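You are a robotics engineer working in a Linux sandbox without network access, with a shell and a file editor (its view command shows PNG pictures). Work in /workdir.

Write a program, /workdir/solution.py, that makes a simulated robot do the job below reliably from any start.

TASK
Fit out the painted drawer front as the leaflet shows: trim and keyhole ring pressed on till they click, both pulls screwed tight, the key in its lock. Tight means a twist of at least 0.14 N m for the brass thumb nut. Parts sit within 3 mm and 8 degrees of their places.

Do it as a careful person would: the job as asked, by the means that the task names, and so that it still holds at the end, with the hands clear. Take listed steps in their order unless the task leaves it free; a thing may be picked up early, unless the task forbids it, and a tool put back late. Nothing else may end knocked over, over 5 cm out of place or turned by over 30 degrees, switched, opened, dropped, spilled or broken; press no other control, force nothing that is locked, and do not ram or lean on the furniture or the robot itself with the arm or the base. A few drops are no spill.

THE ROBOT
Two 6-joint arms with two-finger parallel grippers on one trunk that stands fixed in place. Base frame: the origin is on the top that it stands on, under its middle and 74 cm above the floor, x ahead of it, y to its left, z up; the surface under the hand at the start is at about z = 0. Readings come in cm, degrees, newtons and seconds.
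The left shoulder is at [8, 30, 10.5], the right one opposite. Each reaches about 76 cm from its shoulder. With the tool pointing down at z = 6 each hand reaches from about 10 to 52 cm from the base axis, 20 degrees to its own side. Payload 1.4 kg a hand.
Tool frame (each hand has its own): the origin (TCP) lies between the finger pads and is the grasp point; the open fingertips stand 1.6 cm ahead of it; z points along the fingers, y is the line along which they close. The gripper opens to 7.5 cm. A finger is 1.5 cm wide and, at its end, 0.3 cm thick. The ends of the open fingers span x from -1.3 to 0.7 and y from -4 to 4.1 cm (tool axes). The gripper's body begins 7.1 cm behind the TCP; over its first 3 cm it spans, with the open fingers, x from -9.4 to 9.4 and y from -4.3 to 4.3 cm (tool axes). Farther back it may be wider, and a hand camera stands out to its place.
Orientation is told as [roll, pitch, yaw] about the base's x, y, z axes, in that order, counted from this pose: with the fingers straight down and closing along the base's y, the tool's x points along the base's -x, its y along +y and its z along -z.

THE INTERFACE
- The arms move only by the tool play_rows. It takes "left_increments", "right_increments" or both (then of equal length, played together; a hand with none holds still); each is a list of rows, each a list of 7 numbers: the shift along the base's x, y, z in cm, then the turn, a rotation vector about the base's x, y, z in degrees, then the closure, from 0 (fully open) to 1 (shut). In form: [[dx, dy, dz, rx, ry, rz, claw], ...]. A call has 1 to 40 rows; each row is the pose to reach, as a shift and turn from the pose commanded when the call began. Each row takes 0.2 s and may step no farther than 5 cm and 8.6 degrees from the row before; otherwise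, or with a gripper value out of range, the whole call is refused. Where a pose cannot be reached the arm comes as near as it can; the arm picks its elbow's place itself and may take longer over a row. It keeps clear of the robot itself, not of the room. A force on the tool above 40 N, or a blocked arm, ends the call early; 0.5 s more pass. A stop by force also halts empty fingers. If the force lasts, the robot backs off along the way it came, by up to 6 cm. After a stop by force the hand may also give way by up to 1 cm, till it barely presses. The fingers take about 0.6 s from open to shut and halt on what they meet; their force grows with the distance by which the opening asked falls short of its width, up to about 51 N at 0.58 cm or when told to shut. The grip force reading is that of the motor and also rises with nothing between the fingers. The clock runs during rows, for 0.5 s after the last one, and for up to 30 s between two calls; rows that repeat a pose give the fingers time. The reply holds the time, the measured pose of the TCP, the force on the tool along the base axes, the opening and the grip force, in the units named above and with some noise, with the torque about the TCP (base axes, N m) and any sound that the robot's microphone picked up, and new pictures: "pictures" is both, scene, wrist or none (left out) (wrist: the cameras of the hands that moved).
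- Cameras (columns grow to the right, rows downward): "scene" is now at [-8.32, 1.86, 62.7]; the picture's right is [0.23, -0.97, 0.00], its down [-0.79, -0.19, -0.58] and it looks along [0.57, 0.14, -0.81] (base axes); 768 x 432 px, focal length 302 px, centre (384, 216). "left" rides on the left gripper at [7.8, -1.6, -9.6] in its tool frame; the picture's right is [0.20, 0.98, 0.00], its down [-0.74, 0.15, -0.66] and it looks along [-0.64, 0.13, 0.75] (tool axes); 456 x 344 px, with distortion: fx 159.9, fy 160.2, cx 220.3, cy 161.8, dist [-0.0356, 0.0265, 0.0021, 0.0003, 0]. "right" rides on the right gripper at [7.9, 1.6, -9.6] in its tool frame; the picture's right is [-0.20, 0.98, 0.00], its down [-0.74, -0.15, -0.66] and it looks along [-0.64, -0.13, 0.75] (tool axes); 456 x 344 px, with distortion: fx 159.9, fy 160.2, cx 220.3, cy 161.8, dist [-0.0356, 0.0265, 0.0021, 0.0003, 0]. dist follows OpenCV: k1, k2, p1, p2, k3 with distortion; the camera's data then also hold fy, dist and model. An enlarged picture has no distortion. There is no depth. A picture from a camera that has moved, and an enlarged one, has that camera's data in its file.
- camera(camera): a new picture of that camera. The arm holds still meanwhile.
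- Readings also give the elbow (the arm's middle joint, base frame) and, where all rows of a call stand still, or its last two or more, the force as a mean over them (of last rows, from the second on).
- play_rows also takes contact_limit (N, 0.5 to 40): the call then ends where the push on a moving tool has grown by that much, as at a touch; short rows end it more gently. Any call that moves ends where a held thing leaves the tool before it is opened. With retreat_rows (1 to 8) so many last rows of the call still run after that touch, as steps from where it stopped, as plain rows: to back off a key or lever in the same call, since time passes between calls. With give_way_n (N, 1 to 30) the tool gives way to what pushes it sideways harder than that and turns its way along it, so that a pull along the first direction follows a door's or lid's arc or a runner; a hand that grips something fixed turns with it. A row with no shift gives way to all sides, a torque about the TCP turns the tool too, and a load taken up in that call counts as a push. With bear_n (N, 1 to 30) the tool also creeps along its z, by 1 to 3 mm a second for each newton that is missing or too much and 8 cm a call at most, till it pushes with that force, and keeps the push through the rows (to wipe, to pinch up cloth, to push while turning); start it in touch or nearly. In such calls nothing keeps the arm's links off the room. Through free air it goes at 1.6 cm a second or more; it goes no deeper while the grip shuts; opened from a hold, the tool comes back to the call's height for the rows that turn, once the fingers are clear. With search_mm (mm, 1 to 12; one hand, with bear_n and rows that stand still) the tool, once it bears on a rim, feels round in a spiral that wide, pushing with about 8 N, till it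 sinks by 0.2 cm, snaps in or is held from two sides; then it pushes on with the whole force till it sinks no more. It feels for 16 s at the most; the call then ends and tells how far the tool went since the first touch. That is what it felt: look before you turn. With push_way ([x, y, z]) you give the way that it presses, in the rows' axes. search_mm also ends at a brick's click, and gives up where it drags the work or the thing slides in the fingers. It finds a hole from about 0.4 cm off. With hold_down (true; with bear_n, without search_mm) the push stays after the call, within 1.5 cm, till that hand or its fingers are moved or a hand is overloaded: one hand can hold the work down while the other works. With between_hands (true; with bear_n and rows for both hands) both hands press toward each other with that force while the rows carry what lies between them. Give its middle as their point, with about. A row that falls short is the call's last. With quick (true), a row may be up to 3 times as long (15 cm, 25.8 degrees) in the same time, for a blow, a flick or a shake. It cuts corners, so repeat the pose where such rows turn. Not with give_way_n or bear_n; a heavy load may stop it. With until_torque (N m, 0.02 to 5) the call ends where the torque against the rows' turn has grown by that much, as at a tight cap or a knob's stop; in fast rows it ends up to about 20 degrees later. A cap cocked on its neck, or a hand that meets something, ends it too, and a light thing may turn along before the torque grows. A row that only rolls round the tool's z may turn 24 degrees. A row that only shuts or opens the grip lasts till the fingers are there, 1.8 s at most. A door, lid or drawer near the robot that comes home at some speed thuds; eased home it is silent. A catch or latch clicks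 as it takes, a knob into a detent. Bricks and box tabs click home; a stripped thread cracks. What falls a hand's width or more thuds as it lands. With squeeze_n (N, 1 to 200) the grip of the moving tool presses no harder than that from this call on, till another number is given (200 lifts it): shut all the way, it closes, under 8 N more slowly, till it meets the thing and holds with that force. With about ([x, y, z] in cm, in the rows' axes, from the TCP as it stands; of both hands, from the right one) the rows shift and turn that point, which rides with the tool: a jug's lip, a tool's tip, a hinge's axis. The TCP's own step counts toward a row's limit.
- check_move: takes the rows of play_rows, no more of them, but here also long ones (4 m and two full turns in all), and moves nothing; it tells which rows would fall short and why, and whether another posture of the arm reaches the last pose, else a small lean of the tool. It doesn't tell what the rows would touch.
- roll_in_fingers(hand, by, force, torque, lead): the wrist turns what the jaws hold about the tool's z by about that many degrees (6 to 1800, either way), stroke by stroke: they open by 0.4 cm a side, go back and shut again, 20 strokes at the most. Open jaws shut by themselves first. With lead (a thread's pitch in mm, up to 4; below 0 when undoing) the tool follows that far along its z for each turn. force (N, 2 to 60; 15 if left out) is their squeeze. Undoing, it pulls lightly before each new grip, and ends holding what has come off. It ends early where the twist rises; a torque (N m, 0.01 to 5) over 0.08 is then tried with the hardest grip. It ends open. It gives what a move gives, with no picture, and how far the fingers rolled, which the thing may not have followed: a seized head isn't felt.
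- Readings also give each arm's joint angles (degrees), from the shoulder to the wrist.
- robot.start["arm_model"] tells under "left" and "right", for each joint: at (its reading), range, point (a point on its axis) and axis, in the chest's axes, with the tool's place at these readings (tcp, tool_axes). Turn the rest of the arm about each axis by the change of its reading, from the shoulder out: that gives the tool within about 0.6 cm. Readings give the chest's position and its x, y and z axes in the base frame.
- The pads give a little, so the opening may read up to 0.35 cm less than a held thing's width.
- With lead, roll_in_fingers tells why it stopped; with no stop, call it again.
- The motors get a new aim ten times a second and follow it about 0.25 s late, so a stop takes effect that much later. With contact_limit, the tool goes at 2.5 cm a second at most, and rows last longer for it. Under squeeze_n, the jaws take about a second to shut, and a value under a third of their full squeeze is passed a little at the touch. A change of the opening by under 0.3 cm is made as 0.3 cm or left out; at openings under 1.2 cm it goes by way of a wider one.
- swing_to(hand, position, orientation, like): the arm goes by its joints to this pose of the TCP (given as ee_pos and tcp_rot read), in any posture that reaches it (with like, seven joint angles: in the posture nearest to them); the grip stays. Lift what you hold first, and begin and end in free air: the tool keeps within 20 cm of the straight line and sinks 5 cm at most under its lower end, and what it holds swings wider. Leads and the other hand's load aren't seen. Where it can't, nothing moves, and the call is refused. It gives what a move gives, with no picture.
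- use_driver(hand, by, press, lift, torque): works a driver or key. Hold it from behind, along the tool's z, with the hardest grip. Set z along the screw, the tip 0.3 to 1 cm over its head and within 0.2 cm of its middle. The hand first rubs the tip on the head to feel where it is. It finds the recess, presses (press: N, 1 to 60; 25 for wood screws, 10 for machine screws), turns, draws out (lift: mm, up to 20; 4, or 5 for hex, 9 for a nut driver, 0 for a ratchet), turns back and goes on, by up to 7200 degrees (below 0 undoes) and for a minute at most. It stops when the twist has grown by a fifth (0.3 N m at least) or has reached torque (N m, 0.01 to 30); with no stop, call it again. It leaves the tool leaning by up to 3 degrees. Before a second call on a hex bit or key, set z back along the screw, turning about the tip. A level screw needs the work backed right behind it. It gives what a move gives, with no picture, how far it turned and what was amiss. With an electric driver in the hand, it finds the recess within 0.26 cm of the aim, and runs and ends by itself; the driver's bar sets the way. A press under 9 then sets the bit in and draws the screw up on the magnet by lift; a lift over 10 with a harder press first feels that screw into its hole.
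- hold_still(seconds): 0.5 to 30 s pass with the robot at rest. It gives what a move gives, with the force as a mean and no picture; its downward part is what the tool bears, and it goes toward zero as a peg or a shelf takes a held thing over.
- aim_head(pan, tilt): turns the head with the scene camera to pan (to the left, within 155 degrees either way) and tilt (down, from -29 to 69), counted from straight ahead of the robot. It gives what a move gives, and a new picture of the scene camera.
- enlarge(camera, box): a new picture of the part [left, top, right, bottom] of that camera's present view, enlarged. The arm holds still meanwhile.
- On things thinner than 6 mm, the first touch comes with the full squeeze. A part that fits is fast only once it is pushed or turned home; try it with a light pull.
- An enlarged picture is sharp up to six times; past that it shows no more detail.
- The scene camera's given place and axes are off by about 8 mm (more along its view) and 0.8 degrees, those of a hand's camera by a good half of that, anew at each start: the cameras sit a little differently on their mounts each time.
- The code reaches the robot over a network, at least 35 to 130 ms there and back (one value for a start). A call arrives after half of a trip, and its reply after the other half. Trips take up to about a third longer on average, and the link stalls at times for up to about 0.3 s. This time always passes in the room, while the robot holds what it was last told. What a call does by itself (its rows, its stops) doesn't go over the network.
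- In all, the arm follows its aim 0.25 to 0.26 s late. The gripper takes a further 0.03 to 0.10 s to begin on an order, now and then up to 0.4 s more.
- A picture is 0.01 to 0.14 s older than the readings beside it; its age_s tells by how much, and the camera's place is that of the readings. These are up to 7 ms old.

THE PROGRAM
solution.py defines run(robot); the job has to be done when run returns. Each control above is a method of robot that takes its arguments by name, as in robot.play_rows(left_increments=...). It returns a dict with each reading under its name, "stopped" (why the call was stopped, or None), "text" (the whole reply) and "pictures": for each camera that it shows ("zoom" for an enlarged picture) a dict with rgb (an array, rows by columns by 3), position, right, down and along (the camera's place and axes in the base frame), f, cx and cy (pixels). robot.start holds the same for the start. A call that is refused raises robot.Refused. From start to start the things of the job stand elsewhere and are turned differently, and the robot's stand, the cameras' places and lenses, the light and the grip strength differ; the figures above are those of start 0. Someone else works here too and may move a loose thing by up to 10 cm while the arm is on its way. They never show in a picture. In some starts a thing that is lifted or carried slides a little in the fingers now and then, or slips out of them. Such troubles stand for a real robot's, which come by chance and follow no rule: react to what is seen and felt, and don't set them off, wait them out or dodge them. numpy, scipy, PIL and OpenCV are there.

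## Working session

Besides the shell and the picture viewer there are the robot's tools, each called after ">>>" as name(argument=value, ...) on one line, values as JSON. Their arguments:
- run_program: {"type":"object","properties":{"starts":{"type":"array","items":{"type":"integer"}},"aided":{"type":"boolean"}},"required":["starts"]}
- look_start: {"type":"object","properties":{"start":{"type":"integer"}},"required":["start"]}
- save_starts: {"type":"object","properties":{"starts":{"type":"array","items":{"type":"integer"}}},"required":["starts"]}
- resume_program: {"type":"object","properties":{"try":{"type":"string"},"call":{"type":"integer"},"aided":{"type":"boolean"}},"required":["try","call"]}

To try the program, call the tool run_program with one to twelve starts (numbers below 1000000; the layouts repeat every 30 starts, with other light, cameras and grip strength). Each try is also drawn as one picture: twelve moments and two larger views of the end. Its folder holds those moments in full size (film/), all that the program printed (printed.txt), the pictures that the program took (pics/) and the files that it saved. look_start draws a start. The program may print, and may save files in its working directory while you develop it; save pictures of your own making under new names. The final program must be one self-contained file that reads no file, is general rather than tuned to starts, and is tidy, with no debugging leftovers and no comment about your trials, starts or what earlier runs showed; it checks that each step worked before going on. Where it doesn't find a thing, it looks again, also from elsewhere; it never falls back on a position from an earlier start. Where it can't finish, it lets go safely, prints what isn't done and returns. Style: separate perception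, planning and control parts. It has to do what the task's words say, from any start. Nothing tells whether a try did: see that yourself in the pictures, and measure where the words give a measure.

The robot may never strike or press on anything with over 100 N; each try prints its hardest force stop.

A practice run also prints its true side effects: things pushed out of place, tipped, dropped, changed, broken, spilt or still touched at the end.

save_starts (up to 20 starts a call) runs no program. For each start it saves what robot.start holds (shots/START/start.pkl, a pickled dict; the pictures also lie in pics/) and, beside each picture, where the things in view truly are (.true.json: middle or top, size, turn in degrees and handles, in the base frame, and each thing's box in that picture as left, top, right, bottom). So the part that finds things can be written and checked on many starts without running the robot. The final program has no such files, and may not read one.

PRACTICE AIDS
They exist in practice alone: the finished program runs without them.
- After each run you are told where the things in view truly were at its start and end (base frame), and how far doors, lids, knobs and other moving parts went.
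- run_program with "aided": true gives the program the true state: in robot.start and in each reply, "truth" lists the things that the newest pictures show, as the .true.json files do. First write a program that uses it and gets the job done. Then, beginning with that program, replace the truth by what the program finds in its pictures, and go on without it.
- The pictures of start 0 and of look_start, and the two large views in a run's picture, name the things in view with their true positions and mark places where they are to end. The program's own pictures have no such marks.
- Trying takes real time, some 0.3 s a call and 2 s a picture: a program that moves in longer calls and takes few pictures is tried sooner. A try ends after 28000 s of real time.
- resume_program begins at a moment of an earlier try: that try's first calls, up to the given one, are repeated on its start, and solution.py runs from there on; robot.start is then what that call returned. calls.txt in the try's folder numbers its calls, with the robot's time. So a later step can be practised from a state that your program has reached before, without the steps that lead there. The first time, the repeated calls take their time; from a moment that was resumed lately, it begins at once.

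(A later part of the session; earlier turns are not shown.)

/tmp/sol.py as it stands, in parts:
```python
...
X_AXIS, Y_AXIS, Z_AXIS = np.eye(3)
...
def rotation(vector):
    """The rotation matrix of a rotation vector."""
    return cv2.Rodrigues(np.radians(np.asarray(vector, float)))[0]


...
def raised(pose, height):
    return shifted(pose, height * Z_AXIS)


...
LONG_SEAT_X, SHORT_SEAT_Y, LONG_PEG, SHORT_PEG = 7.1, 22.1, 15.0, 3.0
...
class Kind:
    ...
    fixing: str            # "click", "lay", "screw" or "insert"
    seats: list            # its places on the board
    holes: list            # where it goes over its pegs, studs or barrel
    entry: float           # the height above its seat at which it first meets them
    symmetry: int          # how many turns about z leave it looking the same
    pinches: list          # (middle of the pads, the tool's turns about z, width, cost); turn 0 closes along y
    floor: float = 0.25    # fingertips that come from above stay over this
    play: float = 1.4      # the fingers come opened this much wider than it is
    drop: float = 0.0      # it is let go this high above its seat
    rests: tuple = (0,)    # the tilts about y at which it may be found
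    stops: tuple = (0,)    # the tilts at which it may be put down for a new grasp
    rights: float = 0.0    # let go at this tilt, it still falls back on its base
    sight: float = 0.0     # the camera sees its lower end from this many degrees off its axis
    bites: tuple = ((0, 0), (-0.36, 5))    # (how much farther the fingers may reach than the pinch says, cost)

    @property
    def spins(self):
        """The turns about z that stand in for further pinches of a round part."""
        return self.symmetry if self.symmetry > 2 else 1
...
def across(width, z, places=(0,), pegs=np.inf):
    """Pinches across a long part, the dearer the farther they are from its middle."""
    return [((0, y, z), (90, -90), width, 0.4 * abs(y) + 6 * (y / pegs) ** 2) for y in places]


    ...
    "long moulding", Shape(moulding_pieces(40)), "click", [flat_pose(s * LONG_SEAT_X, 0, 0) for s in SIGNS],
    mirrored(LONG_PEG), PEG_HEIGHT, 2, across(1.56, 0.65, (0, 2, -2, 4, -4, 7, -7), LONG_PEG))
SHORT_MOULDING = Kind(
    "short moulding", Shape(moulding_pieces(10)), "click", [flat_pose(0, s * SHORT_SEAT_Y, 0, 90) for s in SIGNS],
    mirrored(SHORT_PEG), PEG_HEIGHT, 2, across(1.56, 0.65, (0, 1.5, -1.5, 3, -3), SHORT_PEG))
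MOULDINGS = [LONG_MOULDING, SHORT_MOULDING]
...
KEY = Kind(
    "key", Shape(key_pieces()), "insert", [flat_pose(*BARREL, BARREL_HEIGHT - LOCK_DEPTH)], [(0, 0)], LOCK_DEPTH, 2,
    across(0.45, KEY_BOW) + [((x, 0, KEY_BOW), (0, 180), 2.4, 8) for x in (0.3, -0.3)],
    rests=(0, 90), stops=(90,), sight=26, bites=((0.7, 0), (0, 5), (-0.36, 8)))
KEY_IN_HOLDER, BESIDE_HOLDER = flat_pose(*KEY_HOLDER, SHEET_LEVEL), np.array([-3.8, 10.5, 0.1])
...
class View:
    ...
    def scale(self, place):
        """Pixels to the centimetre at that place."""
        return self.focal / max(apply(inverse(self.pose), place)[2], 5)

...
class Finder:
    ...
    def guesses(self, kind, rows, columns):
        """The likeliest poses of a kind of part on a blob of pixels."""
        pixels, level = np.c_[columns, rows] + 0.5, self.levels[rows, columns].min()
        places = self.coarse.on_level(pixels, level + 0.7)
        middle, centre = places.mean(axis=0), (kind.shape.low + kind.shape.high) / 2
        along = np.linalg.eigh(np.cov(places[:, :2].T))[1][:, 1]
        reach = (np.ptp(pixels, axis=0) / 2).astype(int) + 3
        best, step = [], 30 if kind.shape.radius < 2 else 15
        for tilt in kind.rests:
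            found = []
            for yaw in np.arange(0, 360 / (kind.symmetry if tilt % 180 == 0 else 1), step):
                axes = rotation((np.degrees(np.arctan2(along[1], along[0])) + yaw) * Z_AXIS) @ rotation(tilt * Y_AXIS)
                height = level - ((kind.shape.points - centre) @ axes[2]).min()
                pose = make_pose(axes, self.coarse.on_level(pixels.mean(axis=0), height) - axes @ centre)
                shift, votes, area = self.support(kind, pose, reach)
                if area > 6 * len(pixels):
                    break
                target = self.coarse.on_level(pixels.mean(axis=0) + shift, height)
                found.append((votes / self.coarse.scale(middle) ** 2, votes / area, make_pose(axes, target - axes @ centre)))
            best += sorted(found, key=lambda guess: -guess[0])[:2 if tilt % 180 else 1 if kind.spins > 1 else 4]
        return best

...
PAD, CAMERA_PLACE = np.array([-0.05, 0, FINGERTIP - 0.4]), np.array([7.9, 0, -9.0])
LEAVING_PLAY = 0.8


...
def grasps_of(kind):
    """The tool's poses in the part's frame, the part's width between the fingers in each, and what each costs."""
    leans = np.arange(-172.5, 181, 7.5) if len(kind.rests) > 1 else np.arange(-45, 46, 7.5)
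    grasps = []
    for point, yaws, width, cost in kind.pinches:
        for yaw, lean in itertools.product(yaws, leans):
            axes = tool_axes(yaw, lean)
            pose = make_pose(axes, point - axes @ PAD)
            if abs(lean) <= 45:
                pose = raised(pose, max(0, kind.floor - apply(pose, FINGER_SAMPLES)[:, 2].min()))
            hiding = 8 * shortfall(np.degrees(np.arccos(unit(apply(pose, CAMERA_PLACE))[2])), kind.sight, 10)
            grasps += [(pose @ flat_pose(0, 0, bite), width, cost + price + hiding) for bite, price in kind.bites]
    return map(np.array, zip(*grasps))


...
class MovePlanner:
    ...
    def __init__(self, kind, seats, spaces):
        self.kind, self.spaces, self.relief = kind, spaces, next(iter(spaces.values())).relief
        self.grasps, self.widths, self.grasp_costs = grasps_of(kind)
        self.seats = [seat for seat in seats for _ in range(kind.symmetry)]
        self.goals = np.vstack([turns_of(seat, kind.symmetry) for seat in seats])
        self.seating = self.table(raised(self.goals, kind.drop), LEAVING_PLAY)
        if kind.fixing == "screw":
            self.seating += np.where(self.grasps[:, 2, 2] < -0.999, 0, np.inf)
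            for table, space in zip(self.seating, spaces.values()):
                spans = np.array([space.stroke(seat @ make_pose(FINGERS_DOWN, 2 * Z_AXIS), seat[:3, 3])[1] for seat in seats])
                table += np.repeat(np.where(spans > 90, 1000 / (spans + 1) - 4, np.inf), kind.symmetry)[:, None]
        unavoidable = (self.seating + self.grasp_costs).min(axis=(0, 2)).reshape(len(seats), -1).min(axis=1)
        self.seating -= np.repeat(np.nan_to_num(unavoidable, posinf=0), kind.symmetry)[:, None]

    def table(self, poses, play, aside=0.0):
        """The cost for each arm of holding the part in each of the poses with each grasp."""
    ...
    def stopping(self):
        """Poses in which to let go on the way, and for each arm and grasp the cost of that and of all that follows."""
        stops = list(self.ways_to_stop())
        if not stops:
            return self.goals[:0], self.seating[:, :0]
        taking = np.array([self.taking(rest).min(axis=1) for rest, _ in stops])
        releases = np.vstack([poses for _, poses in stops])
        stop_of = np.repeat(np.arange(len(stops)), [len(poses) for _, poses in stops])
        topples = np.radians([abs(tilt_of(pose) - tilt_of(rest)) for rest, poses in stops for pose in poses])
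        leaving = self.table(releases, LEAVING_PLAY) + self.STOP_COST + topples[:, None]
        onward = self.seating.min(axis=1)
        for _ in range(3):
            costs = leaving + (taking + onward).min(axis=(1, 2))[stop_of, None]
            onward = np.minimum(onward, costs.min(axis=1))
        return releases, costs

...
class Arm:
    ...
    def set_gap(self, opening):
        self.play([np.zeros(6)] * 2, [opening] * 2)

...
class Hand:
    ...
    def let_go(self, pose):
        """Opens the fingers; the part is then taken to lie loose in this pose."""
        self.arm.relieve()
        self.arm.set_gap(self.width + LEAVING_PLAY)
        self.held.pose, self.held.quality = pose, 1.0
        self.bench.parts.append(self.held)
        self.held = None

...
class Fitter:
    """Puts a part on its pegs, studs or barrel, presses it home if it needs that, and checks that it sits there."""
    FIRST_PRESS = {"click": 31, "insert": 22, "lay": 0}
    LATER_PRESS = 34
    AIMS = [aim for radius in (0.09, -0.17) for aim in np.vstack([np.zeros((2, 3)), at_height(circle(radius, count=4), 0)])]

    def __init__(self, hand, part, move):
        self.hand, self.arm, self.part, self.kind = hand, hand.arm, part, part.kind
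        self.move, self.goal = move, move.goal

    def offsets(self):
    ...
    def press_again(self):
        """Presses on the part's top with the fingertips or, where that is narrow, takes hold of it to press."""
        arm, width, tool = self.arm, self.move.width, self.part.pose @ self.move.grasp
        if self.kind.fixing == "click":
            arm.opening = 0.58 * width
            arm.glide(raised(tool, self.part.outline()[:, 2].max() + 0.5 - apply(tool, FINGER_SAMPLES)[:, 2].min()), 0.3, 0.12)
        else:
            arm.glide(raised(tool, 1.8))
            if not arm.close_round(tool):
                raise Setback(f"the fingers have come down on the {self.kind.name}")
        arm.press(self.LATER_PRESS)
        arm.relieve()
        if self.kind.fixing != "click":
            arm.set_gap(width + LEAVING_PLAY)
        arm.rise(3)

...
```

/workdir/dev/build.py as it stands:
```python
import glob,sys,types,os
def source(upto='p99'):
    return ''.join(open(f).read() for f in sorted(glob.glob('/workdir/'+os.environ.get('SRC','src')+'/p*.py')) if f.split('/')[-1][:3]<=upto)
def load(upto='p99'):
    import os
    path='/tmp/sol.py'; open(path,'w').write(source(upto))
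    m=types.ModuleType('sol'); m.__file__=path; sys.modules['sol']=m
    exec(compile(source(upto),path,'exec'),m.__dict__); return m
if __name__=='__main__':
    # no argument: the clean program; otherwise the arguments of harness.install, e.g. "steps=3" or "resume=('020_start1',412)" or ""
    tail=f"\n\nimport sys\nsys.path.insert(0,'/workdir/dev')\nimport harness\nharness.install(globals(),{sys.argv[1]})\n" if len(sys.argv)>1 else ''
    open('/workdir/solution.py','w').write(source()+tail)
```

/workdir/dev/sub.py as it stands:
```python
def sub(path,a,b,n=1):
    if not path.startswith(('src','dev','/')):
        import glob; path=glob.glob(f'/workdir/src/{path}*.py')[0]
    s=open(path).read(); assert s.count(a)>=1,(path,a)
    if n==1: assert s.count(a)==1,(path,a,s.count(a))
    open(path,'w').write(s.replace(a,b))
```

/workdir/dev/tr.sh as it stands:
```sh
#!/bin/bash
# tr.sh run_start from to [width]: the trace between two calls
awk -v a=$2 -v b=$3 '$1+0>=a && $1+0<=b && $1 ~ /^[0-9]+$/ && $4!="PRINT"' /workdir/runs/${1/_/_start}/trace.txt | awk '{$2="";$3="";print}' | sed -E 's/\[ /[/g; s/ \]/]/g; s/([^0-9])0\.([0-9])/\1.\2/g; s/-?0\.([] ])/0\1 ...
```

View /workdir/pics/o.png

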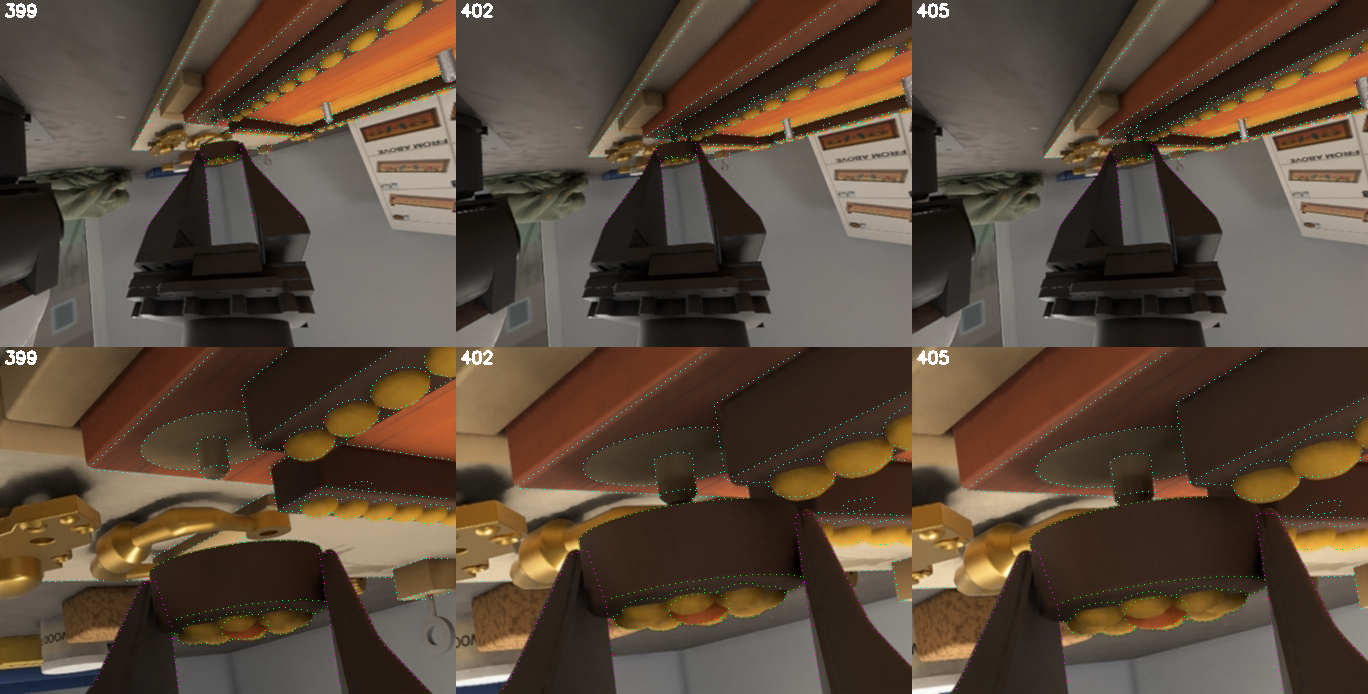

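```bash
cd /workdir && dev/tr.sh 026_14 78 200 170 | grep -v "watch\|sink\|wriggle\|heed" | head -60
```

```text
79 measure loc[.03 -.02 -.02 .05 -.06 -.05] m.75 -> long moulding [19.42 -.02 -1.98] y180 t2 q.88 d [.04 0 -.1 .42 -3.07 .04]
81 descend True miss [-.08 .03 -.14] F[4.6 -1.7 .3] M[0 .1 .02] gap3.0 g.2 s[0 0 0]
82 set_gap .00 [19.27 2.29 -.37] y-91 l15 F[.3 .7 -.8] M[-.01 0 -.06] gap1.52 g54.9 s[-.01 .04 .07]
83 HEARD None 3 (left hand): the held thing left the tool; the commanded pose is now the measured one
83 SETBACK 3 (left hand): the held thing left the tool; the commanded pose is now the measured one
83 BACK OFF left F[1.1 .5 1.8] M[0 .03 -.01] gap.0 g42.7 s[0 0 0]
84 set_gap 1.00 [19.43 2.22 3.64] y-91 l16 F[-.6 -.4 .3] M[-.02 .03 -.02] gap1.0 g.0 s[-.01 -.01 .01]
85 search_near [19.42 2.21 0]
86 travel left [15.68 4.21 11.25] y-30 l20 miss [-.16 -.05 -.08] 3s
87 look loc[-.02 -.08 -.12 0 .17 -.04] m.95
91 survey:
91 plan long moulding [18.41 3.43 -.68] y180 t5 q.31 left cost 6.4 take [18.58 3.87 1.14] y-88 l23 -> seat [-7.1 0 0] y180 t0 [-7.1 .45 1.83] y-90 l22 .1s
92 travel left [17.32 22.45 7.44] y0 l10 miss [.02 -.02 .13] 3s
94 measure loc[.03 -.02 .04 -.06 -.1 -.12] m.98 -> long moulding [18.91 .19 -1.06] y178 t4 q.69 d [.49 -3.24 -.39 -3.8 -6.12 -2.11]
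94 plan long moulding [18.91 .19 -.72] y178 t4 q.69 left cost 4.4 take [18.89 .62 1.06] y-93 l19 -> seat [-7.1 0 0] y180 t0 [-7.1 .32 1.81] y-90 l15 .1s
95 travel left [19.1 1.08 6.29] y-93 l21 miss [.22 .4 .3] 4s
97 measure loc[.02 -.06 -.04 .1 -.04 .09] m.82 -> long moulding [19.31 -1.03 -1.35] y179 t6 q.64 d [.4 -1.22 -.63 -1.86 1.09 1.08]
97 plan long moulding [19.31 -1.03 -1.35] y179 t6 q.64 left cost 3.5 take [19.32 -.54 .42] y-91 l21 -> seat [-7.1 0 0] y180 t0 [-7.1 .32 1.81] y-90 l15 .1s
98 travel left [19.12 -.63 5.45] y-93 l22 miss [-.19 -.1 .04] 1s
100 measure loc[.11 .14 .04 .06 -.11 .07] m.79 -> long moulding [19.39 -1.89 -1.83] y179 t3 q.67 d [.08 -.86 -.48 2.91 .97 .54]
100 plan long moulding [19.39 -1.89 -1.83] y179 t3 q.67 left cost 4.0 take [19.43 -1.36 -.03] y-90 l25 -> seat [-7.1 0 0] y180 t0 [-7.1 .45 1.83] y-90 l22 .1s
103 measure loc[-.11 -.1 -.02 .1 .03 -.23] m.73 -> long moulding [19.44 -1.82 -2.01] y180 t0 q.86 d [.04 .07 -.18 2.43 -.59 .4]
106 descend True miss [.02 -.04 -.16] F[4.7 -1.7 1.4] M[-.05 .02 .03] gap3.0 g.1 s[0 0 0]
107 set_gap .00 [19.46 -1.4 -.38] y-90 l22 F[.4 -.3 -.3] M[-.01 .01 0] gap1.52 g55.4 s[.02 0 .03]
111 travel left [-7.19 .46 4.23] y-90 l22 miss [-.01 -.01 -.23] 5s
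170 SETBACK the long moulding doesn't go on
170 BACK OFF left F[-.2 .6 -1.7] M[-.04 -.01 .01] gap1.52 g55.4 s[0 0 0]
172 travel left [19.44 -1.17 2.83] y-90 l25 miss [-.05 .05 .55] 4s
177 set_gap 2.32 [19.46 -1.27 -.41] y-89 l26 F[1.5 -1. 1.1] M[.03 .01 -.02] gap2.32 g.0 s[.01 -.01 -.07]
178 plan long moulding [19.44 -1.82 -2.] y180 t0 q1.00 left cost 2.7 take [19.44 -1.37 -.17] y-90 l23 -> seat [-7.1 0 0] y180 t0 [-7.1 .45 1.83] y-90 l22 .1s
179 travel left [18.3 17.09 5.46] y-0 l10 miss [.01 -.06 -.48] 3s
181 measure loc[-.02 -.06 -.02 -.1 .07 -.07] m.99 -> long moulding [19.41 .12 -2.07] y180 t1 q.96 d [-.03 1.94 -.07 .03 -.99 .02]
181 plan long moulding [19.41 .12 -1.97] y180 t1 q.96 left cost 4.3 take [19.38 .44 -.16] y-90 l15 -> seat [-7.1 0 0] y180 t0 [-7.1 .32 1.81] y-90 l15 .1s
182 travel left [19.41 .81 5.34] y-91 l17 miss [.02 .29 .53] 4s
184 measure loc[.1 .17 -.05 .13 .01 .2] m.82 -> long moulding [19.3 .11 -2.02] y180 t1 q.92 d [-.11 -.01 -.04 -.28 1.65 -.17]
184 plan long moulding [19.3 .11 -1.9] y180 t1 q.92 left cost 3.2 take [19.32 .56 -.08] y-90 l23 -> seat [-7.1 0 0] y180 t0 [-7.1 .45 1.83] y-90 l22 .1s
187 measure loc[-.11 -.17 .04 .02 -.05 -.24] m.73 -> long moulding [19.3 .11 -2.] y180 t0 q.86 d [.01 0 -.09 .07 -.41 -.02]
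189 descend True miss [-.04 -.01 -.01] F[1.2 -.9 .2] M[0 .03 .01] gap2.96 g.0 s[0 0 0]
190 set_gap .00 [19.22 .61 -.22] y-90 l23 F[-3.8 1.2 .4] M[-.04 -.01 .04] gap1.52 g54.9 s[.05 -.05 .04]
194 travel left [-7.16 .64 4.28] y-89 l22 miss [-.04 .17 -.31] 4s
```

```bash
cd /workdir && grep -l DRAGGED runs/*/trace.txt; grep -h -B7 -A3 DRAGGED runs/*/trace.txt | awk '{$2="";$3="";print}' | cut -c1-200 | head -30; cat dev/sub.py; cat src/p10*.py | grep -n "^def " 
```

```text
runs/023_start12/trace.txt
runs/026_start12/trace.txt
56   kept_from True right [-12.84 -31.1 -1.57] y-93 l7
57   kept_from True right [-12.84 -31.1 -1.57] y-93 l7
58   kept_from True right [-12.84 -31.1 -1.57] y-93 l7
59   kept_from False left [-11.74 -25.93 -0.68] y-120 l30
59   plan short moulding [-12.26 -29.56 -3.34] y177 t1 q0.83 left cost 64.3 take [-11.74 -25.93 -0.68] y-120 l30 -> STOP [-15.88 -16.04 -3.34] y177 t1 [-15.36 -12.41 -0.68] y-120 l30 3.7s
68   press 7 clicked False [ 0.02 0. -0.09] F[-0.3 1. 6.4] M[ 0.07 -0.02 0. ] gap0.0 g37.4 s[-0.01 0.01 -1.46]
69   follow 0 [-3.32 12.44 -1.11 -1.92 -0.29 -0.26] F[ 1.1 -2.1 0.5] M[0. 0.07 0. ] gap0.0 g36.9 s[-0.26 1.12 -0.33]
71   DRAGGED [-15.24 -13.13 1.17] y-120 l30
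72   kept_from True right [-15.9 -15.93 -1.59] y87 l8
73   kept_from True right [-15.89 -15.8 -1.56] y87 l16
74   kept_from False left [-15.81 -14.34 -1.59] y-93 l8
--  
101   kept_from True right [-12.85 -30.87 -1.57] y-95 l7
102   kept_from True right [-12.85 -30.87 -1.57] y-95 l7
103   kept_from True right [-12.85 -30.87 -1.57] y-95 l7
104   kept_from False left [-11.61 -25.72 -0.68] y-120 l30
104   plan short moulding [-12.22 -29.35 -3.34] y175 t1 q0.87 left cost 59.4 take [-11.61 -25.72 -0.68] y-120 l30 -> STOP [-15.84 -15.82 -3.34] y175 t1 [-15.23 -12.2 -0.68] y-120 l30 3.8s
109   press 7 clicked False [ 0.02 -0.05 -0.07] F[ 0.6 -1.1 6.4] M[ 0.03 -0.01 0.05] gap0.0 g38.9 s[-0.02 0.06 -0.93]
110   follow 0 [-3.62 13.08 -1.2 -0.25 -0.12 -0.34] F[ 0.8 -3.3 -0.2] M[-0.04 -0.01 -0.02] gap0.0 g39.6 s[0. 0.55 0.24]
112   DRAGGED [-15.23 -12.71 1.22] y-120 l29
113   kept_from True right [-15.85 -15.72 -1.58] y85 l8
114   kept_from True right [-15.84 -15.58 -1.56] y85 l16
114   plan short moulding [-15.84 -15.82 -3.34] y175 t1 q0.87 left cost 9.7 take [-15.84 -15.48 -1.53] y-95 l16 -> STOP [-5. -1. 0.1] y180 t0 [-5. -0.68 1.91] y-90 l15 0.8s
--  
139   kept_from True right [-12.94 -30.56 -1.57] y-95 l7
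140   kept_from True right [-12.94 -30.56 -1.57] y-95 l7
141   kept_from True right [-12.84 -29.34 -1.56] y-95 l22
142   kept_from False left [-11.71 -25.42 -0.68] y-120 l30
142   plan short moulding [-12.32 -29.04 -3.34] y175 t1 q0.86 left cost 56.7 take [-11.71 -25.42 -0.68] y-120 l30 -> STOP [-15.94 -15.52 -3.34] y175 t1 [-15.33 -11.9 -0.68] y-120 l30 3.9s
151   press 7 clicked False [ 0. 0.04 -0.2 ] F[-1.1 5.4 6.3] M[ 0.06 -0.01 -0.04] gap0.0 g39.2 s[ 0. -0.02 -1.4 ]
def sub(path,a,b,n=1):
    if not path.startswith(('src','dev','/')):
        import glob; path=glob.glob(f'/workdir/src/{path}*.py')[0]
    s=open(path).read(); assert s.count(a)>=1,(path,a)
    if n==1: assert s.count(a)==1,(path,a,s.count(a))
    open(path,'w').write(s.replace(a,b))
11:def unit(vector):
16:def rotation(vector):
21:def rotation_vector(matrix):
25:def make_pose(axes=np.eye(3), position=(0, 0, 0)):
31:def flat_pose(x, y, z, yaw=0.0):
35:def inverse(pose):
39:def apply(pose, points):
43:def carry_points(poses, points):
48:def nudged(pose, step):
53:def shifted(pose, shift):
57:def raised(pose, height):
61:def turned_about(pose, centre, turn):
66:def turns_of(pose, count):
71:def nearest_turn(pose, count, other):
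76:def step_between(start, end):
81:def yaw_of(pose):
85:def tilt_of(pose):
89:def turn_onto(source, target):
95:def carried_to(lever):
```

```bash
cd /workdir && dev/tr.sh 026_12 20 330 190 | grep -v "kept_from\|watch\|survey\|travel" | head -70
```

```text
21 measure loc[-.02 .11 .03 .05 .06 .18] m.89 -> short moulding [11.73 31.9 -2.02] y-93 t1 q.92 d [.06 -.07 -.05 -2.73 -.12 -.11]
22 descend True miss [-.01 .09 -.06] F[1. .4 .5] M[.05 .02 -.01] gap2.95 g.0 s[0 0 0]
23 set_gap .00 [11.67 32.01 -.41] y-3 l0 F[.5 .4 -.3] M[.04 -.01 -.01] gap1.52 g51.3 s[0 0 .04]
33 sink [-.06 -.01 .09 -.27 -.45 -.03] F[0 -.4 3.3] M[-.04 -.03 .01] gap1.52 g51.4 s[-.01 .04 .05]
34 wriggle [.03 .05 -.03 .19 -.59 .1] F[.3 .5 7.5] M[-.01 -.01 .01] gap1.52 g51.5 s[-.04 -.01 -.52]
38 HEARD snap
38 press 31 clicked True [.03 .05 -.15] F[1.7 .3 14.8] M[-.1 .11 .05] gap1.52 g51.2 s[-.08 -.04 -1.52]
40 set_gap 2.36 [-.09 22.14 1.5] y0 l1 F[-.9 -.8 1.6] M[-.02 .01 .01] gap2.33 g.1 s[.02 -.03 .07]
43 measure loc[.03 -.02 -.04 -.05 -.05 .05] m.95 -> short moulding [.01 22.08 0] y-90 t1 q.86 d [.01 -.02 0 -.67 -.18 -.06]
43 ===== short moulding cpu 12 rss 216
46 calibrate right [8.01 1.75 -8.49] m.77
47 look loc[1.2 -.22 -.28 -.18 1.11 .71] m.95
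53 plan short moulding [-12.16 -29.43 -3.38] y177 t0 q.71 left cost 34.9 take [-11.63 -25.81 -.76] y-120 l30 -> STOP [-15.78 -15.91 -3.38] y177 t0 [-15.25 -12.29 -.76] y-120 l30 4.4s
57 measure loc[.03 -.06 -.55 .76 -.52 .11] m.86 -> short moulding [-12.25 -29.53 -3.42] y177 t1 q.91 d [-.09 -.09 -.04 -.67 -.05 .13]
61 plan short moulding [-12.25 -29.53 -3.35] y177 t1 q.91 left cost 58.1 aside -.48 take [-12.7 -28.73 -1.23] y-93 l31 -> STOP [-5. -1. .1] y180 t0 [-5. -.25 2.23] y-90 l30 1.6s
65 measure loc[-.16 -.09 -.18 .08 -.07 -.27] m.90 -> short moulding [-12.11 -29.54 -3.49] y177 t1 q.94 d [.14 -.01 -.14 -.02 .67 -.33]
69 plan short moulding [-12.11 -29.54 -3.35] y177 t1 q.94 right cost 3.5 take [-12.17 -32.75 -.52] y-60 l10 -> STOP [-12.11 -43.54 -3.35] y177 t1 [-12.17 -46.75 -.52] y-60 l10 1.4s
72 measure loc[.45 .43 -.38 .29 -.95 -.1] m.91 -> short moulding [-12.16 -29.36 -3.46] y177 t1 q.95 d [-.05 .19 -.12 .23 .96 .04]
76 plan short moulding [-12.16 -29.36 -3.35] y177 t1 q.95 right cost 18.7 take [-11.62 -26.71 -.6] y-45 l20 -> STOP [-15.79 -15.83 -3.35] y177 t1 [-15.24 -13.19 -.6] y-45 l20 3.5s
82 press 7 clicked False [.08 .05 -.33] F[.2 .1 6.7] M[-.06 -.05 .01] gap.0 g39.3 s[-.08 -.05 -.43]
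83 follow 0 [-3.88 13.23 -.66 -.59 .15 -.19] F[-.6 -.6 -.5] M[-.04 .05 -.01] gap.0 g39.4 s[.15 .24 .24]
85 DRAGGED [-15.35 -13.47 1.83] y-45 l20
86 plan short moulding [-15.79 -15.83 -3.35] y177 t1 q.95 right cost 2.3 take [-15.76 -15.87 -1.65] y87 l1 -> seat [0 -22.1 0] y90 t0 [-.05 -22.1 1.7] y0 l0 .1s
89 measure loc[.08 -.16 -.31 -.57 -.64 .17] m.88 -> short moulding [-15.45 -19.66 -3.3] y180 t2 q.00 d [.34 -3.83 .05 -.22 .26 3.26]
93 SETBACK the short moulding isn't where it was seen
93 BACK OFF right F[.1 -1. .4] M[.01 .03 0] gap3.0 g.0 s[-.06 -.11 -.01]
94 set_gap 4.00 [-15.64 -15.84 3.22] y86 l1 F[-.7 .5 0] M[-.01 0 -.01] gap4.0 g.1 s[-.08 -.04 0]
95 search_near [-15.66 -15.77 0]
97 look loc[-.13 -.04 -.03 -.05 -.02 .48] m.84
109 overview m.89 [1776 681]
113 plan short moulding [-14.03 -27.75 -3.36] y-180 t1 q.71 right cost 80.6 take [-14.07 -24.28 -1.58] y90 l30 -> STOP [5. -2. .1] y30 t0 [6.74 -5.02 1.86] y-60 l30 3.3s
116 measure loc[-.08 -.07 -.03 -.26 -.04 -.39] m.94 -> short moulding [-13.96 -27.69 -3.58] y-180 t1 q.96 d [.07 .06 -.21 -.02 1.17 -.18]
120 plan short moulding [-13.96 -27.69 -3.36] y-180 t1 q.96 right cost 52.6 take [-13.96 -24.22 -1.58] y91 l30 -> STOP [5. -2. .1] y30 t0 [6.74 -5.02 1.86] y-60 l30 2.4s
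123 measure loc[-.04 -.02 .02 -.2 -.05 -.2] m.92 -> short moulding [-13.97 -27.7 -3.55] y-180 t1 q.96 d [-.01 -.01 -.19 .25 .4 .02]
125 descend True miss [-.03 .12 .04] F[-.2 -.2 -.2] M[-.05 -.01 -.05] gap2.95 g.1 s[0 0 0]
126 set_gap .00 [-13.96 -24.08 -1.77] y91 l29 F[.3 .8 -.2] M[0 -.04 .06] gap1.52 g50.6 s[-.02 -.04 .05]
137 set_gap 2.36 [6.92 -5.23 1.92] y-59 l29 F[-.1 1. -.3] M[-.02 .01 -.04] gap2.33 g.1 s[-.05 -.01 -.07]
138 plan short moulding [5. -2. 0] y30 t0 q1.00 right cost 1.6 take [4.97 -1.96 1.7] y-60 l0 -> seat [0 -22.1 0] y90 t0 [-.05 -22.1 1.7] y0 l0 .1s
141 measure loc[.14 -.1 .1 .57 .34 -.04] m.94 -> short moulding [5.01 -2.09 -.06] y30 t0 q.95 d [.01 -.09 -.06 0 -.49 -.18]
141 plan short moulding [5.01 -2.09 .03] y30 t0 q.95 right cost .6 take [4.97 -2.04 1.73] y-60 l0 -> seat [0 -22.1 0] y90 t0 [-.05 -22.1 1.7] y0 l0 .1s
144 measure loc[.04 -.05 .05 .13 .01 0] m.93 -> short moulding [5.02 -2.1 -.06] y30 t1 q.90 d [.01 -.02 -.08 -.16 -.35 .06]
146 descend True miss [-.03 .01 -.16] F[.6 -1.3 .1] M[.03 .04 .02] gap2.92 g.2 s[0 0 0]
147 set_gap .00 [4.95 -2.08 1.48] y-60 l1 F[-1. -.7 -.3] M[.01 .03 .03] gap1.52 g50.9 s[-.01 .04 0]
157 sink [.08 -.05 .09 .1 -.42 .01] F[0 -.1 1.9] M[0 -.01 -.04] gap1.52 g51.2 s[-.02 -.02 .05]
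158 wriggle [-.04 .14 -.06 .6 -.21 .31] F[-1.3 -1.2 4.8] M[-.01 -.02 .02] gap1.52 g50.4 s[.02 -.16 -.49]
161 HEARD snap
161 press 31 clicked True [-.04 .04 -.13] F[-.2 -2.4 10] M[.17 -.02 .01] gap1.52 g51.0 s[.03 -.13 -1.08]
163 set_gap 2.36 [.01 -21.97 1.47] y0 l1 F[.3 -.9 2.3] M[-.03 -.02 0] gap2.33 g.3 s[-.1 -.06 .07]
166 measure loc[.02 -.04 0 .03 .05 -.02] m.95 -> short moulding [.04 -22.1 -.06] y90 t1 q.91 d [.04 0 -.06 .85 -.45 -.04]
166 BACK OFF right F[.2 -.3 .3] M[-.03 -.02 .01] gap2.33 g.0 s[-.06 0 .05]
167 set_gap 3.33 [.18 -22.01 4.61] y0 l1 F[.7 .7 -.7] M[-.02 0 -.03] gap3.33 g.0 s[-.08 .03 -.2]
```

```bash
cd /workdir && cat > dev/t.py <<'EOF'
from sub import sub
# kinds
sub('p27','''    drop: float = 0.0      # it is let go this high above its seat
    rests: tuple = (0,)    # the tilts about y at which it may be found
''','''    release: float = 0.8   # and leave it opened this much wider
    drop: float = 0.0      # it is let go this high above its seat
    rests: tuple = (0,)    # the tilts about y at which it may be found
    rolls: tuple = (0,)    # and its turns about z when it lies so tilted
''')
sub('p27','''across(1.56, 0.65, (0, 2, -2, 4, -4, 7, -7), LONG_PEG))''','''across(1.56, 0.65, (0, 2, -2, 4, -4, 7, -7), LONG_PEG), rests=(0, 90, 165))''')
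sub('p27','''across(1.56, 0.65, (0, 1.5, -1.5, 3, -3), SHORT_PEG))''','''across(1.56, 0.65, (0, 1.5, -1.5, 3, -3), SHORT_PEG), rests=(0, 90, 165))''')
sub('p27','''    rests=(0, 90), stops=(90,), sight=26,''','''    release=2.4, rests=(90,), rolls=(0, 30, -30, 60, -60), stops=(90,), sight=26,''')
sub('p60','''LEAVING_PLAY = 0.8\n''','')
sub('p60','''self.table(raised(self.goals, kind.drop), LEAVING_PLAY)''','''self.table(raised(self.goals, kind.drop), kind.release)''')
sub('p60','''self.table(releases, LEAVING_PLAY)''','''self.table(releases, self.kind.release)''')
sub('p80','''self.arm.set_gap(self.width + LEAVING_PLAY)''','''self.arm.set_gap(self.width + self.held.kind.release)''')
sub('p80','''arm.set_gap(width + LEAVING_PLAY)''','''arm.set_gap(width + self.kind.release)''')
sub('p80','''"insert": 22''','''"insert": 16''')
sub('p60','''if len(kind.rests) > 1 else''','''if any(kind.stops) else''')
# finder
sub('p35','''        reach = (np.ptp(pixels, axis=0) / 2).astype(int) + 3
        best, step = [], 30 if kind.shape.radius < 2 else 15
        for tilt in kind.rests:
            found = []
            for yaw in np.arange(0, 360 / (kind.symmetry if tilt % 180 == 0 else 1), step):
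                axes = rotation((np.degrees(np.arctan2(along[1], along[0])) + yaw) * Z_AXIS) @ rotation(tilt * Y_AXIS)
''','''        reach = np.maximum(np.ptp(pixels, axis=0) / 2, 2.2 * (kind is KEY) * self.coarse.scale(middle)).astype(int) + 3
        best, step = [], 30 if max(kind.shape.high - kind.shape.low) < 4 else 15
        for tilt in kind.rests:
            found = []
            for yaw, roll in itertools.product(np.arange(0, 360 / (kind.symmetry if tilt % 180 == 0 else 1), step), kind.rolls):
                turns = [np.degrees(np.arctan2(along[1], along[0])) + yaw, tilt, roll]
                axes = Rotation.from_euler("ZYZ", turns, degrees=True).as_matrix()
''')
sub('p35','''[:2 if tilt % 180 else 1 if kind.spins > 1 else 4]''','''[:1 + (tilt % 180 > 0) if kind.spins > 1 else 4]''')
EOF
cd dev && python3 t.py && cd .. && python3 dev/build.py >/dev/null; cd dev; cat tools.py | head -30; cat stock_test.py | head -40
```

```text
import sys,pickle,glob,time
sys.path.insert(0,'/workdir/dev')
import build; S=build.load()
from sol import *
from mont import mont
from stitch import stitch
np.set_printoptions(precision=3,suppress=True,linewidth=170)
def rundir(run,start='*'): return glob.glob(f'/workdir/runs/{int(run):03d}_start{start}')[0]
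def load(run,start='*'): return pickle.load(open(rundir(run,start)+'/log.pkl','rb'))
def cam_pose(p): return make_pose(Rotation.from_matrix(np.array([p['right'],p['down'],p['along']]).T).as_matrix(),p['position'])
def mkview(p,pose=None):
    rgb=p['rgb']; c=(p['cx'],p['cy'])
    if 'dist' in p:
        K=np.array([[p['f'],0,p['cx']-.5],[0,p['fy'],p['cy']-.5],[0,0,1]]); K2=K.copy(); K2[1,1]=p['f']
        m=cv2.initUndistortRectifyMap(K,np.array(p['dist']),None,K2,rgb.shape[1::-1],cv2.CV_32FC1); rgb=cv2.remap(rgb,*m,cv2.INTER_CUBIC)
    return View(rgb,p['f'],c,cam_pose(p) if pose is None else pose)
def overlay(view,bodies,which=None,scale=2,edges=None):
    im=cv2.resize(view.rgb,None,fx=scale,fy=scale,interpolation=cv2.INTER_CUBIC)
    d=Drawing(view,bodies)
    for b in (range(len(bodies)) if which is None else which):
        e=d.edges(b,2.0)
        if e is None: continue
        e.search(2.5)
        for u,t,o in zip(e.pixels,e.trust()/e.weights,e.offsets):
            c=(0,255,0) if t>.3 and abs(o)<1.2 else (255,0,255)
            x,y=(u*scale).astype(int); im[y,x]=c
    return im
def ortho(v,x0,x1,y0,y1,z,res,grid=1.0):
    xs=x1-(np.arange(int((x1-x0)/res))+.5)*res; ys=y1-(np.arange(int((y1-y0)/res))+.5)*res
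    Y,X=np.meshgrid(ys,xs); u=v.project(np.stack([X,Y,np.full_like(X,z)],-1))-.5
"""records the surveys of take_stock in recorded runs (needs the code of that run) -> /tmp/surveys/*.pkl"""
import sys,os; sys.path.insert(0,'/workdir/dev')
from hd import *
import harness, sol
G=vars(sol); os.makedirs('/workdir/pics/surveys',exist_ok=True)
def record(name,until=10**9):
    folder='/workdir/runs/'+name.replace('_','_start'); r=harness.Replay(folder,0,until); _s=sol.survey
    def survey(bench,view,robot,doubted=()):
        d=dict(rgb=cv2.imencode('.png',view.rgb)[1],f=view.focal,c=view.centre,pose=view.pose,robot=[([(p.points,p.material,p.normal,p.level,p.weight) for p in s.pieces],T) for s,T in robot],
               parts=[(p.kind.name,p.pose,p.quality,p.seat is not None,p in doubted) for p in bench.parts],leaflet=[(p.points,p.material,p.normal,p.level,p.weight) for p in bench.leaflet])
        pickle.dump(d,open(f'/workdir/pics/surveys/{name}_{r.n}.pkl','wb')); return _s(bench,view,robot,doubted)
    sol.survey=survey; sol.print=lambda *a:None
    try: Job(r).take_stock()
    except harness.Done: pass
    sol.survey=_s
def load_survey(key):
    d=pickle.load(open(f'/workdir/pics/surveys/{key}.pkl','rb')); K={k.name:k for k in LEAFLET_ORDER}
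    v=View(cv2.imdecode(d['rgb'],1),d['f'],d['c'],d['pose']); robot=[(Shape([Piece(*p) for p in ps]),T) for ps,T in d['robot']]
    b=Bench(); b.leaflet=[Piece(*p) for p in d['leaflet']]; b.parts=[]; doubted=[]
    for n,T,q,seated,dbt in d['parts']:
        k=K[n]; b.parts.append(Part(k,T,q,seat=min(k.seats,key=lambda s:np.linalg.norm(s[:3,3]-T[:3,3])) if seated else None))
        if dbt: doubted.append(b.parts[-1])
    return b,v,robot,doubted
if __name__=='__main__':
    for n in sys.argv[1:]: record(n)
```

```bash
cd /workdir && grep -h "measure.*-> key \[ *0\.[34]" runs/02[3456]*/trace.txt | sed 's/.*-> //' | cut -c1-100 | head -30; grep -h "measure.*-> rosette \[ *-\?7\.[01]" runs/026*/trace.txt | sed 's/.*\] y\(-\?[0-9]*\) t.*/\1/' | awk '{d=($1+360+22)%45-22; print d}' | sort -n | uniq -c | tr '\n' ' '
```

```text
key [ 0.35 -0.16 -0.89] y180 t1 q0.67 d [-0.05 -0.16  0.31  1.11  0.67 -0.05]
key [ 0.33 -0.19 -0.72] y180 t1 q0.67 d [-0.02 -0.03  0.17 -0.24 -1.83 -0.18]
key [ 0.34 -0.22 -0.66] y180 t2 q0.64 d [ 0.01 -0.03  0.06 -0.3  -0.4  -0.11]
key [ 0.33 -0.25 -0.61] y179 t2 q0.62 d [-0.01 -0.03  0.06  0.33  0.24 -0.87]
key [ 0.33 -0.26 -0.58] y179 t2 q0.61 d [-0.   -0.02  0.02  0.13 -0.07  0.04]
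key [ 0.33 -0.26 -0.63] y179 t2 q0.64 d [ 0.    0.   -0.05 -0.49 -0.77 -0.11]
key [ 0.37 -0.25 -0.69] y178 t3 q0.63 d [ 0.04  0.01 -0.06 -0.25 -1.06 -0.36]
key [ 0.35 -0.28 -0.62] y178 t3 q0.64 d [-0.01 -0.03  0.07  0.23  0.15 -0.49]
key [ 0.35 -0.31 -0.59] y178 t3 q0.60 d [-0.   -0.03  0.04  0.1  -0.07 -0.06]
key [ 0.41 -0.26 -0.69] y178 t5 q0.66 d [ 0.06  0.05 -0.1  -0.48 -1.65  0.13]
key [ 0.4  -0.26 -0.72] y177 t5 q0.66 d [-0.01  0.   -0.03 -0.22  0.24 -0.62]
key [ 0.39 -0.3  -0.61] y177 t4 q0.65 d [-0.01 -0.04  0.11  0.24  0.23 -0.25]
key [ 0.38 -0.33 -0.57] y177 t4 q0.61 d [-0.01 -0.03  0.04  0.23 -0.1   0.03]
key [ 0.37 -0.31 -0.65] y178 t5 q0.63 d [-0.01  0.02 -0.08 -0.5  -0.12  0.97]
key [ 0.39 -0.29 -0.66] y178 t4 q0.67 d [ 0.02  0.02 -0.02 -0.08  0.34 -0.54]
key [ 0.37 -0.32 -0.59] y177 t4 q0.65 d [-0.02 -0.03  0.07  0.29  0.18 -0.18]
key [ 0.37 -0.34 -0.54] y177 t4 q0.64 d [-0.01 -0.02  0.04  0.19  0.05 -0.04]
key [ 0.38 -0.32 -0.63] y177 t4 q0.64 d [ 0.01  0.02 -0.09 -0.36 -0.48 -0.06]
key [ 0.36 -0.32 -0.67] y177 t4 q0.63 d [-0.01 -0.   -0.04 -0.06  0.25 -0.66]
key [ 0.39 -0.18 -0.88] y-180 t1 q0.64 d [-0.01 -0.18  0.32  1.13 -0.26  0.13]
key [ 0.3  -0.29 -0.81] y179 t2 q0.70 d [-0.08 -0.11  0.07  0.58  0.18 -0.67]
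key [ 0.3  -0.27 -0.5 ] y179 t1 q0.65 d [ 0.01  0.01  0.18 -0.75 -0.22  0.02]
key [ 0.3 -0.3 -0.5] y179 t1 q0.63 d [ 0.   -0.02 -0.   -0.31  0.   -0.02]
key [ 0.37 -0.32 -0.72] y178 t3 q0.60 d [ 0.07 -0.03 -0.22  0.17 -2.08 -0.87]
key [ 0.37 -0.34 -0.71] y178 t5 q0.65 d [ 0.   -0.01  0.01 -0.3  -1.28 -0.36]
key [ 0.38  0.02 -1.47] y179 t1 q0.50 d [-0.02  0.02 -0.27  0.36 -0.37 -0.65]
key [ 0.36 -0.1  -1.06] y1 t0 q0.87 d [-0.04 -0.1   0.14  0.14  0.31  0.97]
key [ 0.36  0.01 -1.03] y0 t3 q0.82 d [-0.04  0.01  0.17 -0.48  3.17  0.39]
key [ 0.4   0.02 -1.05] y7 t1 q0.32 d [ 0.    0.02  0.15 -0.19 -1.08  7.33]
key [ 0.38 -0.01 -1.36] y180 t1 q0.52 d [-0.02 -0.01 -0.16  0.46 -1.04 -0.44]
      2 -1      30 0       4 1 
```

```bash
cd /workdir && for f in runs/02[56]*/trace.txt; do echo -n "$(echo $f | sed 's/runs.//;s/.trace.txt//') "; grep "measure.*-> key \[ *0\.[2345]" $f | tail -1 | sed 's/.*-> //' | cut -c1-100; echo; done | grep key
```

```text
025_start0 key [ 0.38 -0.   -1.14] y1 t3 q0.95 d [-0.02 -0.    0.06 -0.69  2.67  0.64]
025_start15 key [ 0.42 -0.03 -1.11] y0 t3 q0.97 d [ 0.02 -0.03  0.09  2.33  1.11  0.46]
025_start16 key [ 0.4  -0.01 -1.12] y1 t1 q0.87 d [-0.   -0.01  0.08  0.76 -0.37  0.53]
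025_start17 key [ 0.41  0.   -1.05] y-1 t3 q0.86 d [ 0.01  0.    0.15 -0.45  2.51 -0.51]
025_start18 key [ 0.42 -0.02 -1.12] y-180 t2 q0.73 d [ 0.02 -0.02  0.08  1.92 -0.32  0.07]
025_start5 key [ 0.34 -0.   -1.11] y-180 t1 q0.66 d [-0.06 -0.    0.09  0.86 -0.16  0.07]
026_start1 key [ 0.43  0.01 -1.21] y0 t2 q0.91 d [ 0.03  0.01 -0.01  1.49 -0.27  0.04]
026_start10 key [ 0.42  0.04 -1.13] y-180 t4 q0.73 d [ 0.02  0.04  0.07  3.86 -1.15  0.48]
026_start13 key [ 0.42  0.02 -1.16] y-179 t3 q0.79 d [0.02 0.02 0.04 3.01 1.53 0.71]
026_start19 key [ 0.39 -0.02 -1.07] y-0 t1 q0.92 d [-0.01 -0.02  0.13 -1.48  0.18 -0.24]
026_start3 key [ 0.41 -0.   -1.29] y1 t2 q0.85 d [ 0.01 -0.   -0.09 -0.11 -1.8   0.68]
026_start4 key [ 0.34 -0.03 -1.1 ] y0 t4 q0.86 d [-0.06 -0.03  0.1  -2.06  3.59  0.3 ]
026_start7 key [ 0.4  -0.01 -1.17] y1 t0 q0.95 d [-0.   -0.01  0.03 -0.04  0.29  0.54]
026_start8 key [ 0.45  0.04 -1.11] y-180 t4 q0.70 d [ 0.05  0.04  0.09  3.73 -2.26  0.17]
026_start9 key [ 0.38  0.01 -1.24] y158 t2 q0.23 d [ -0.03   0.01   0.01   1.1    3.05 -15.26]
```

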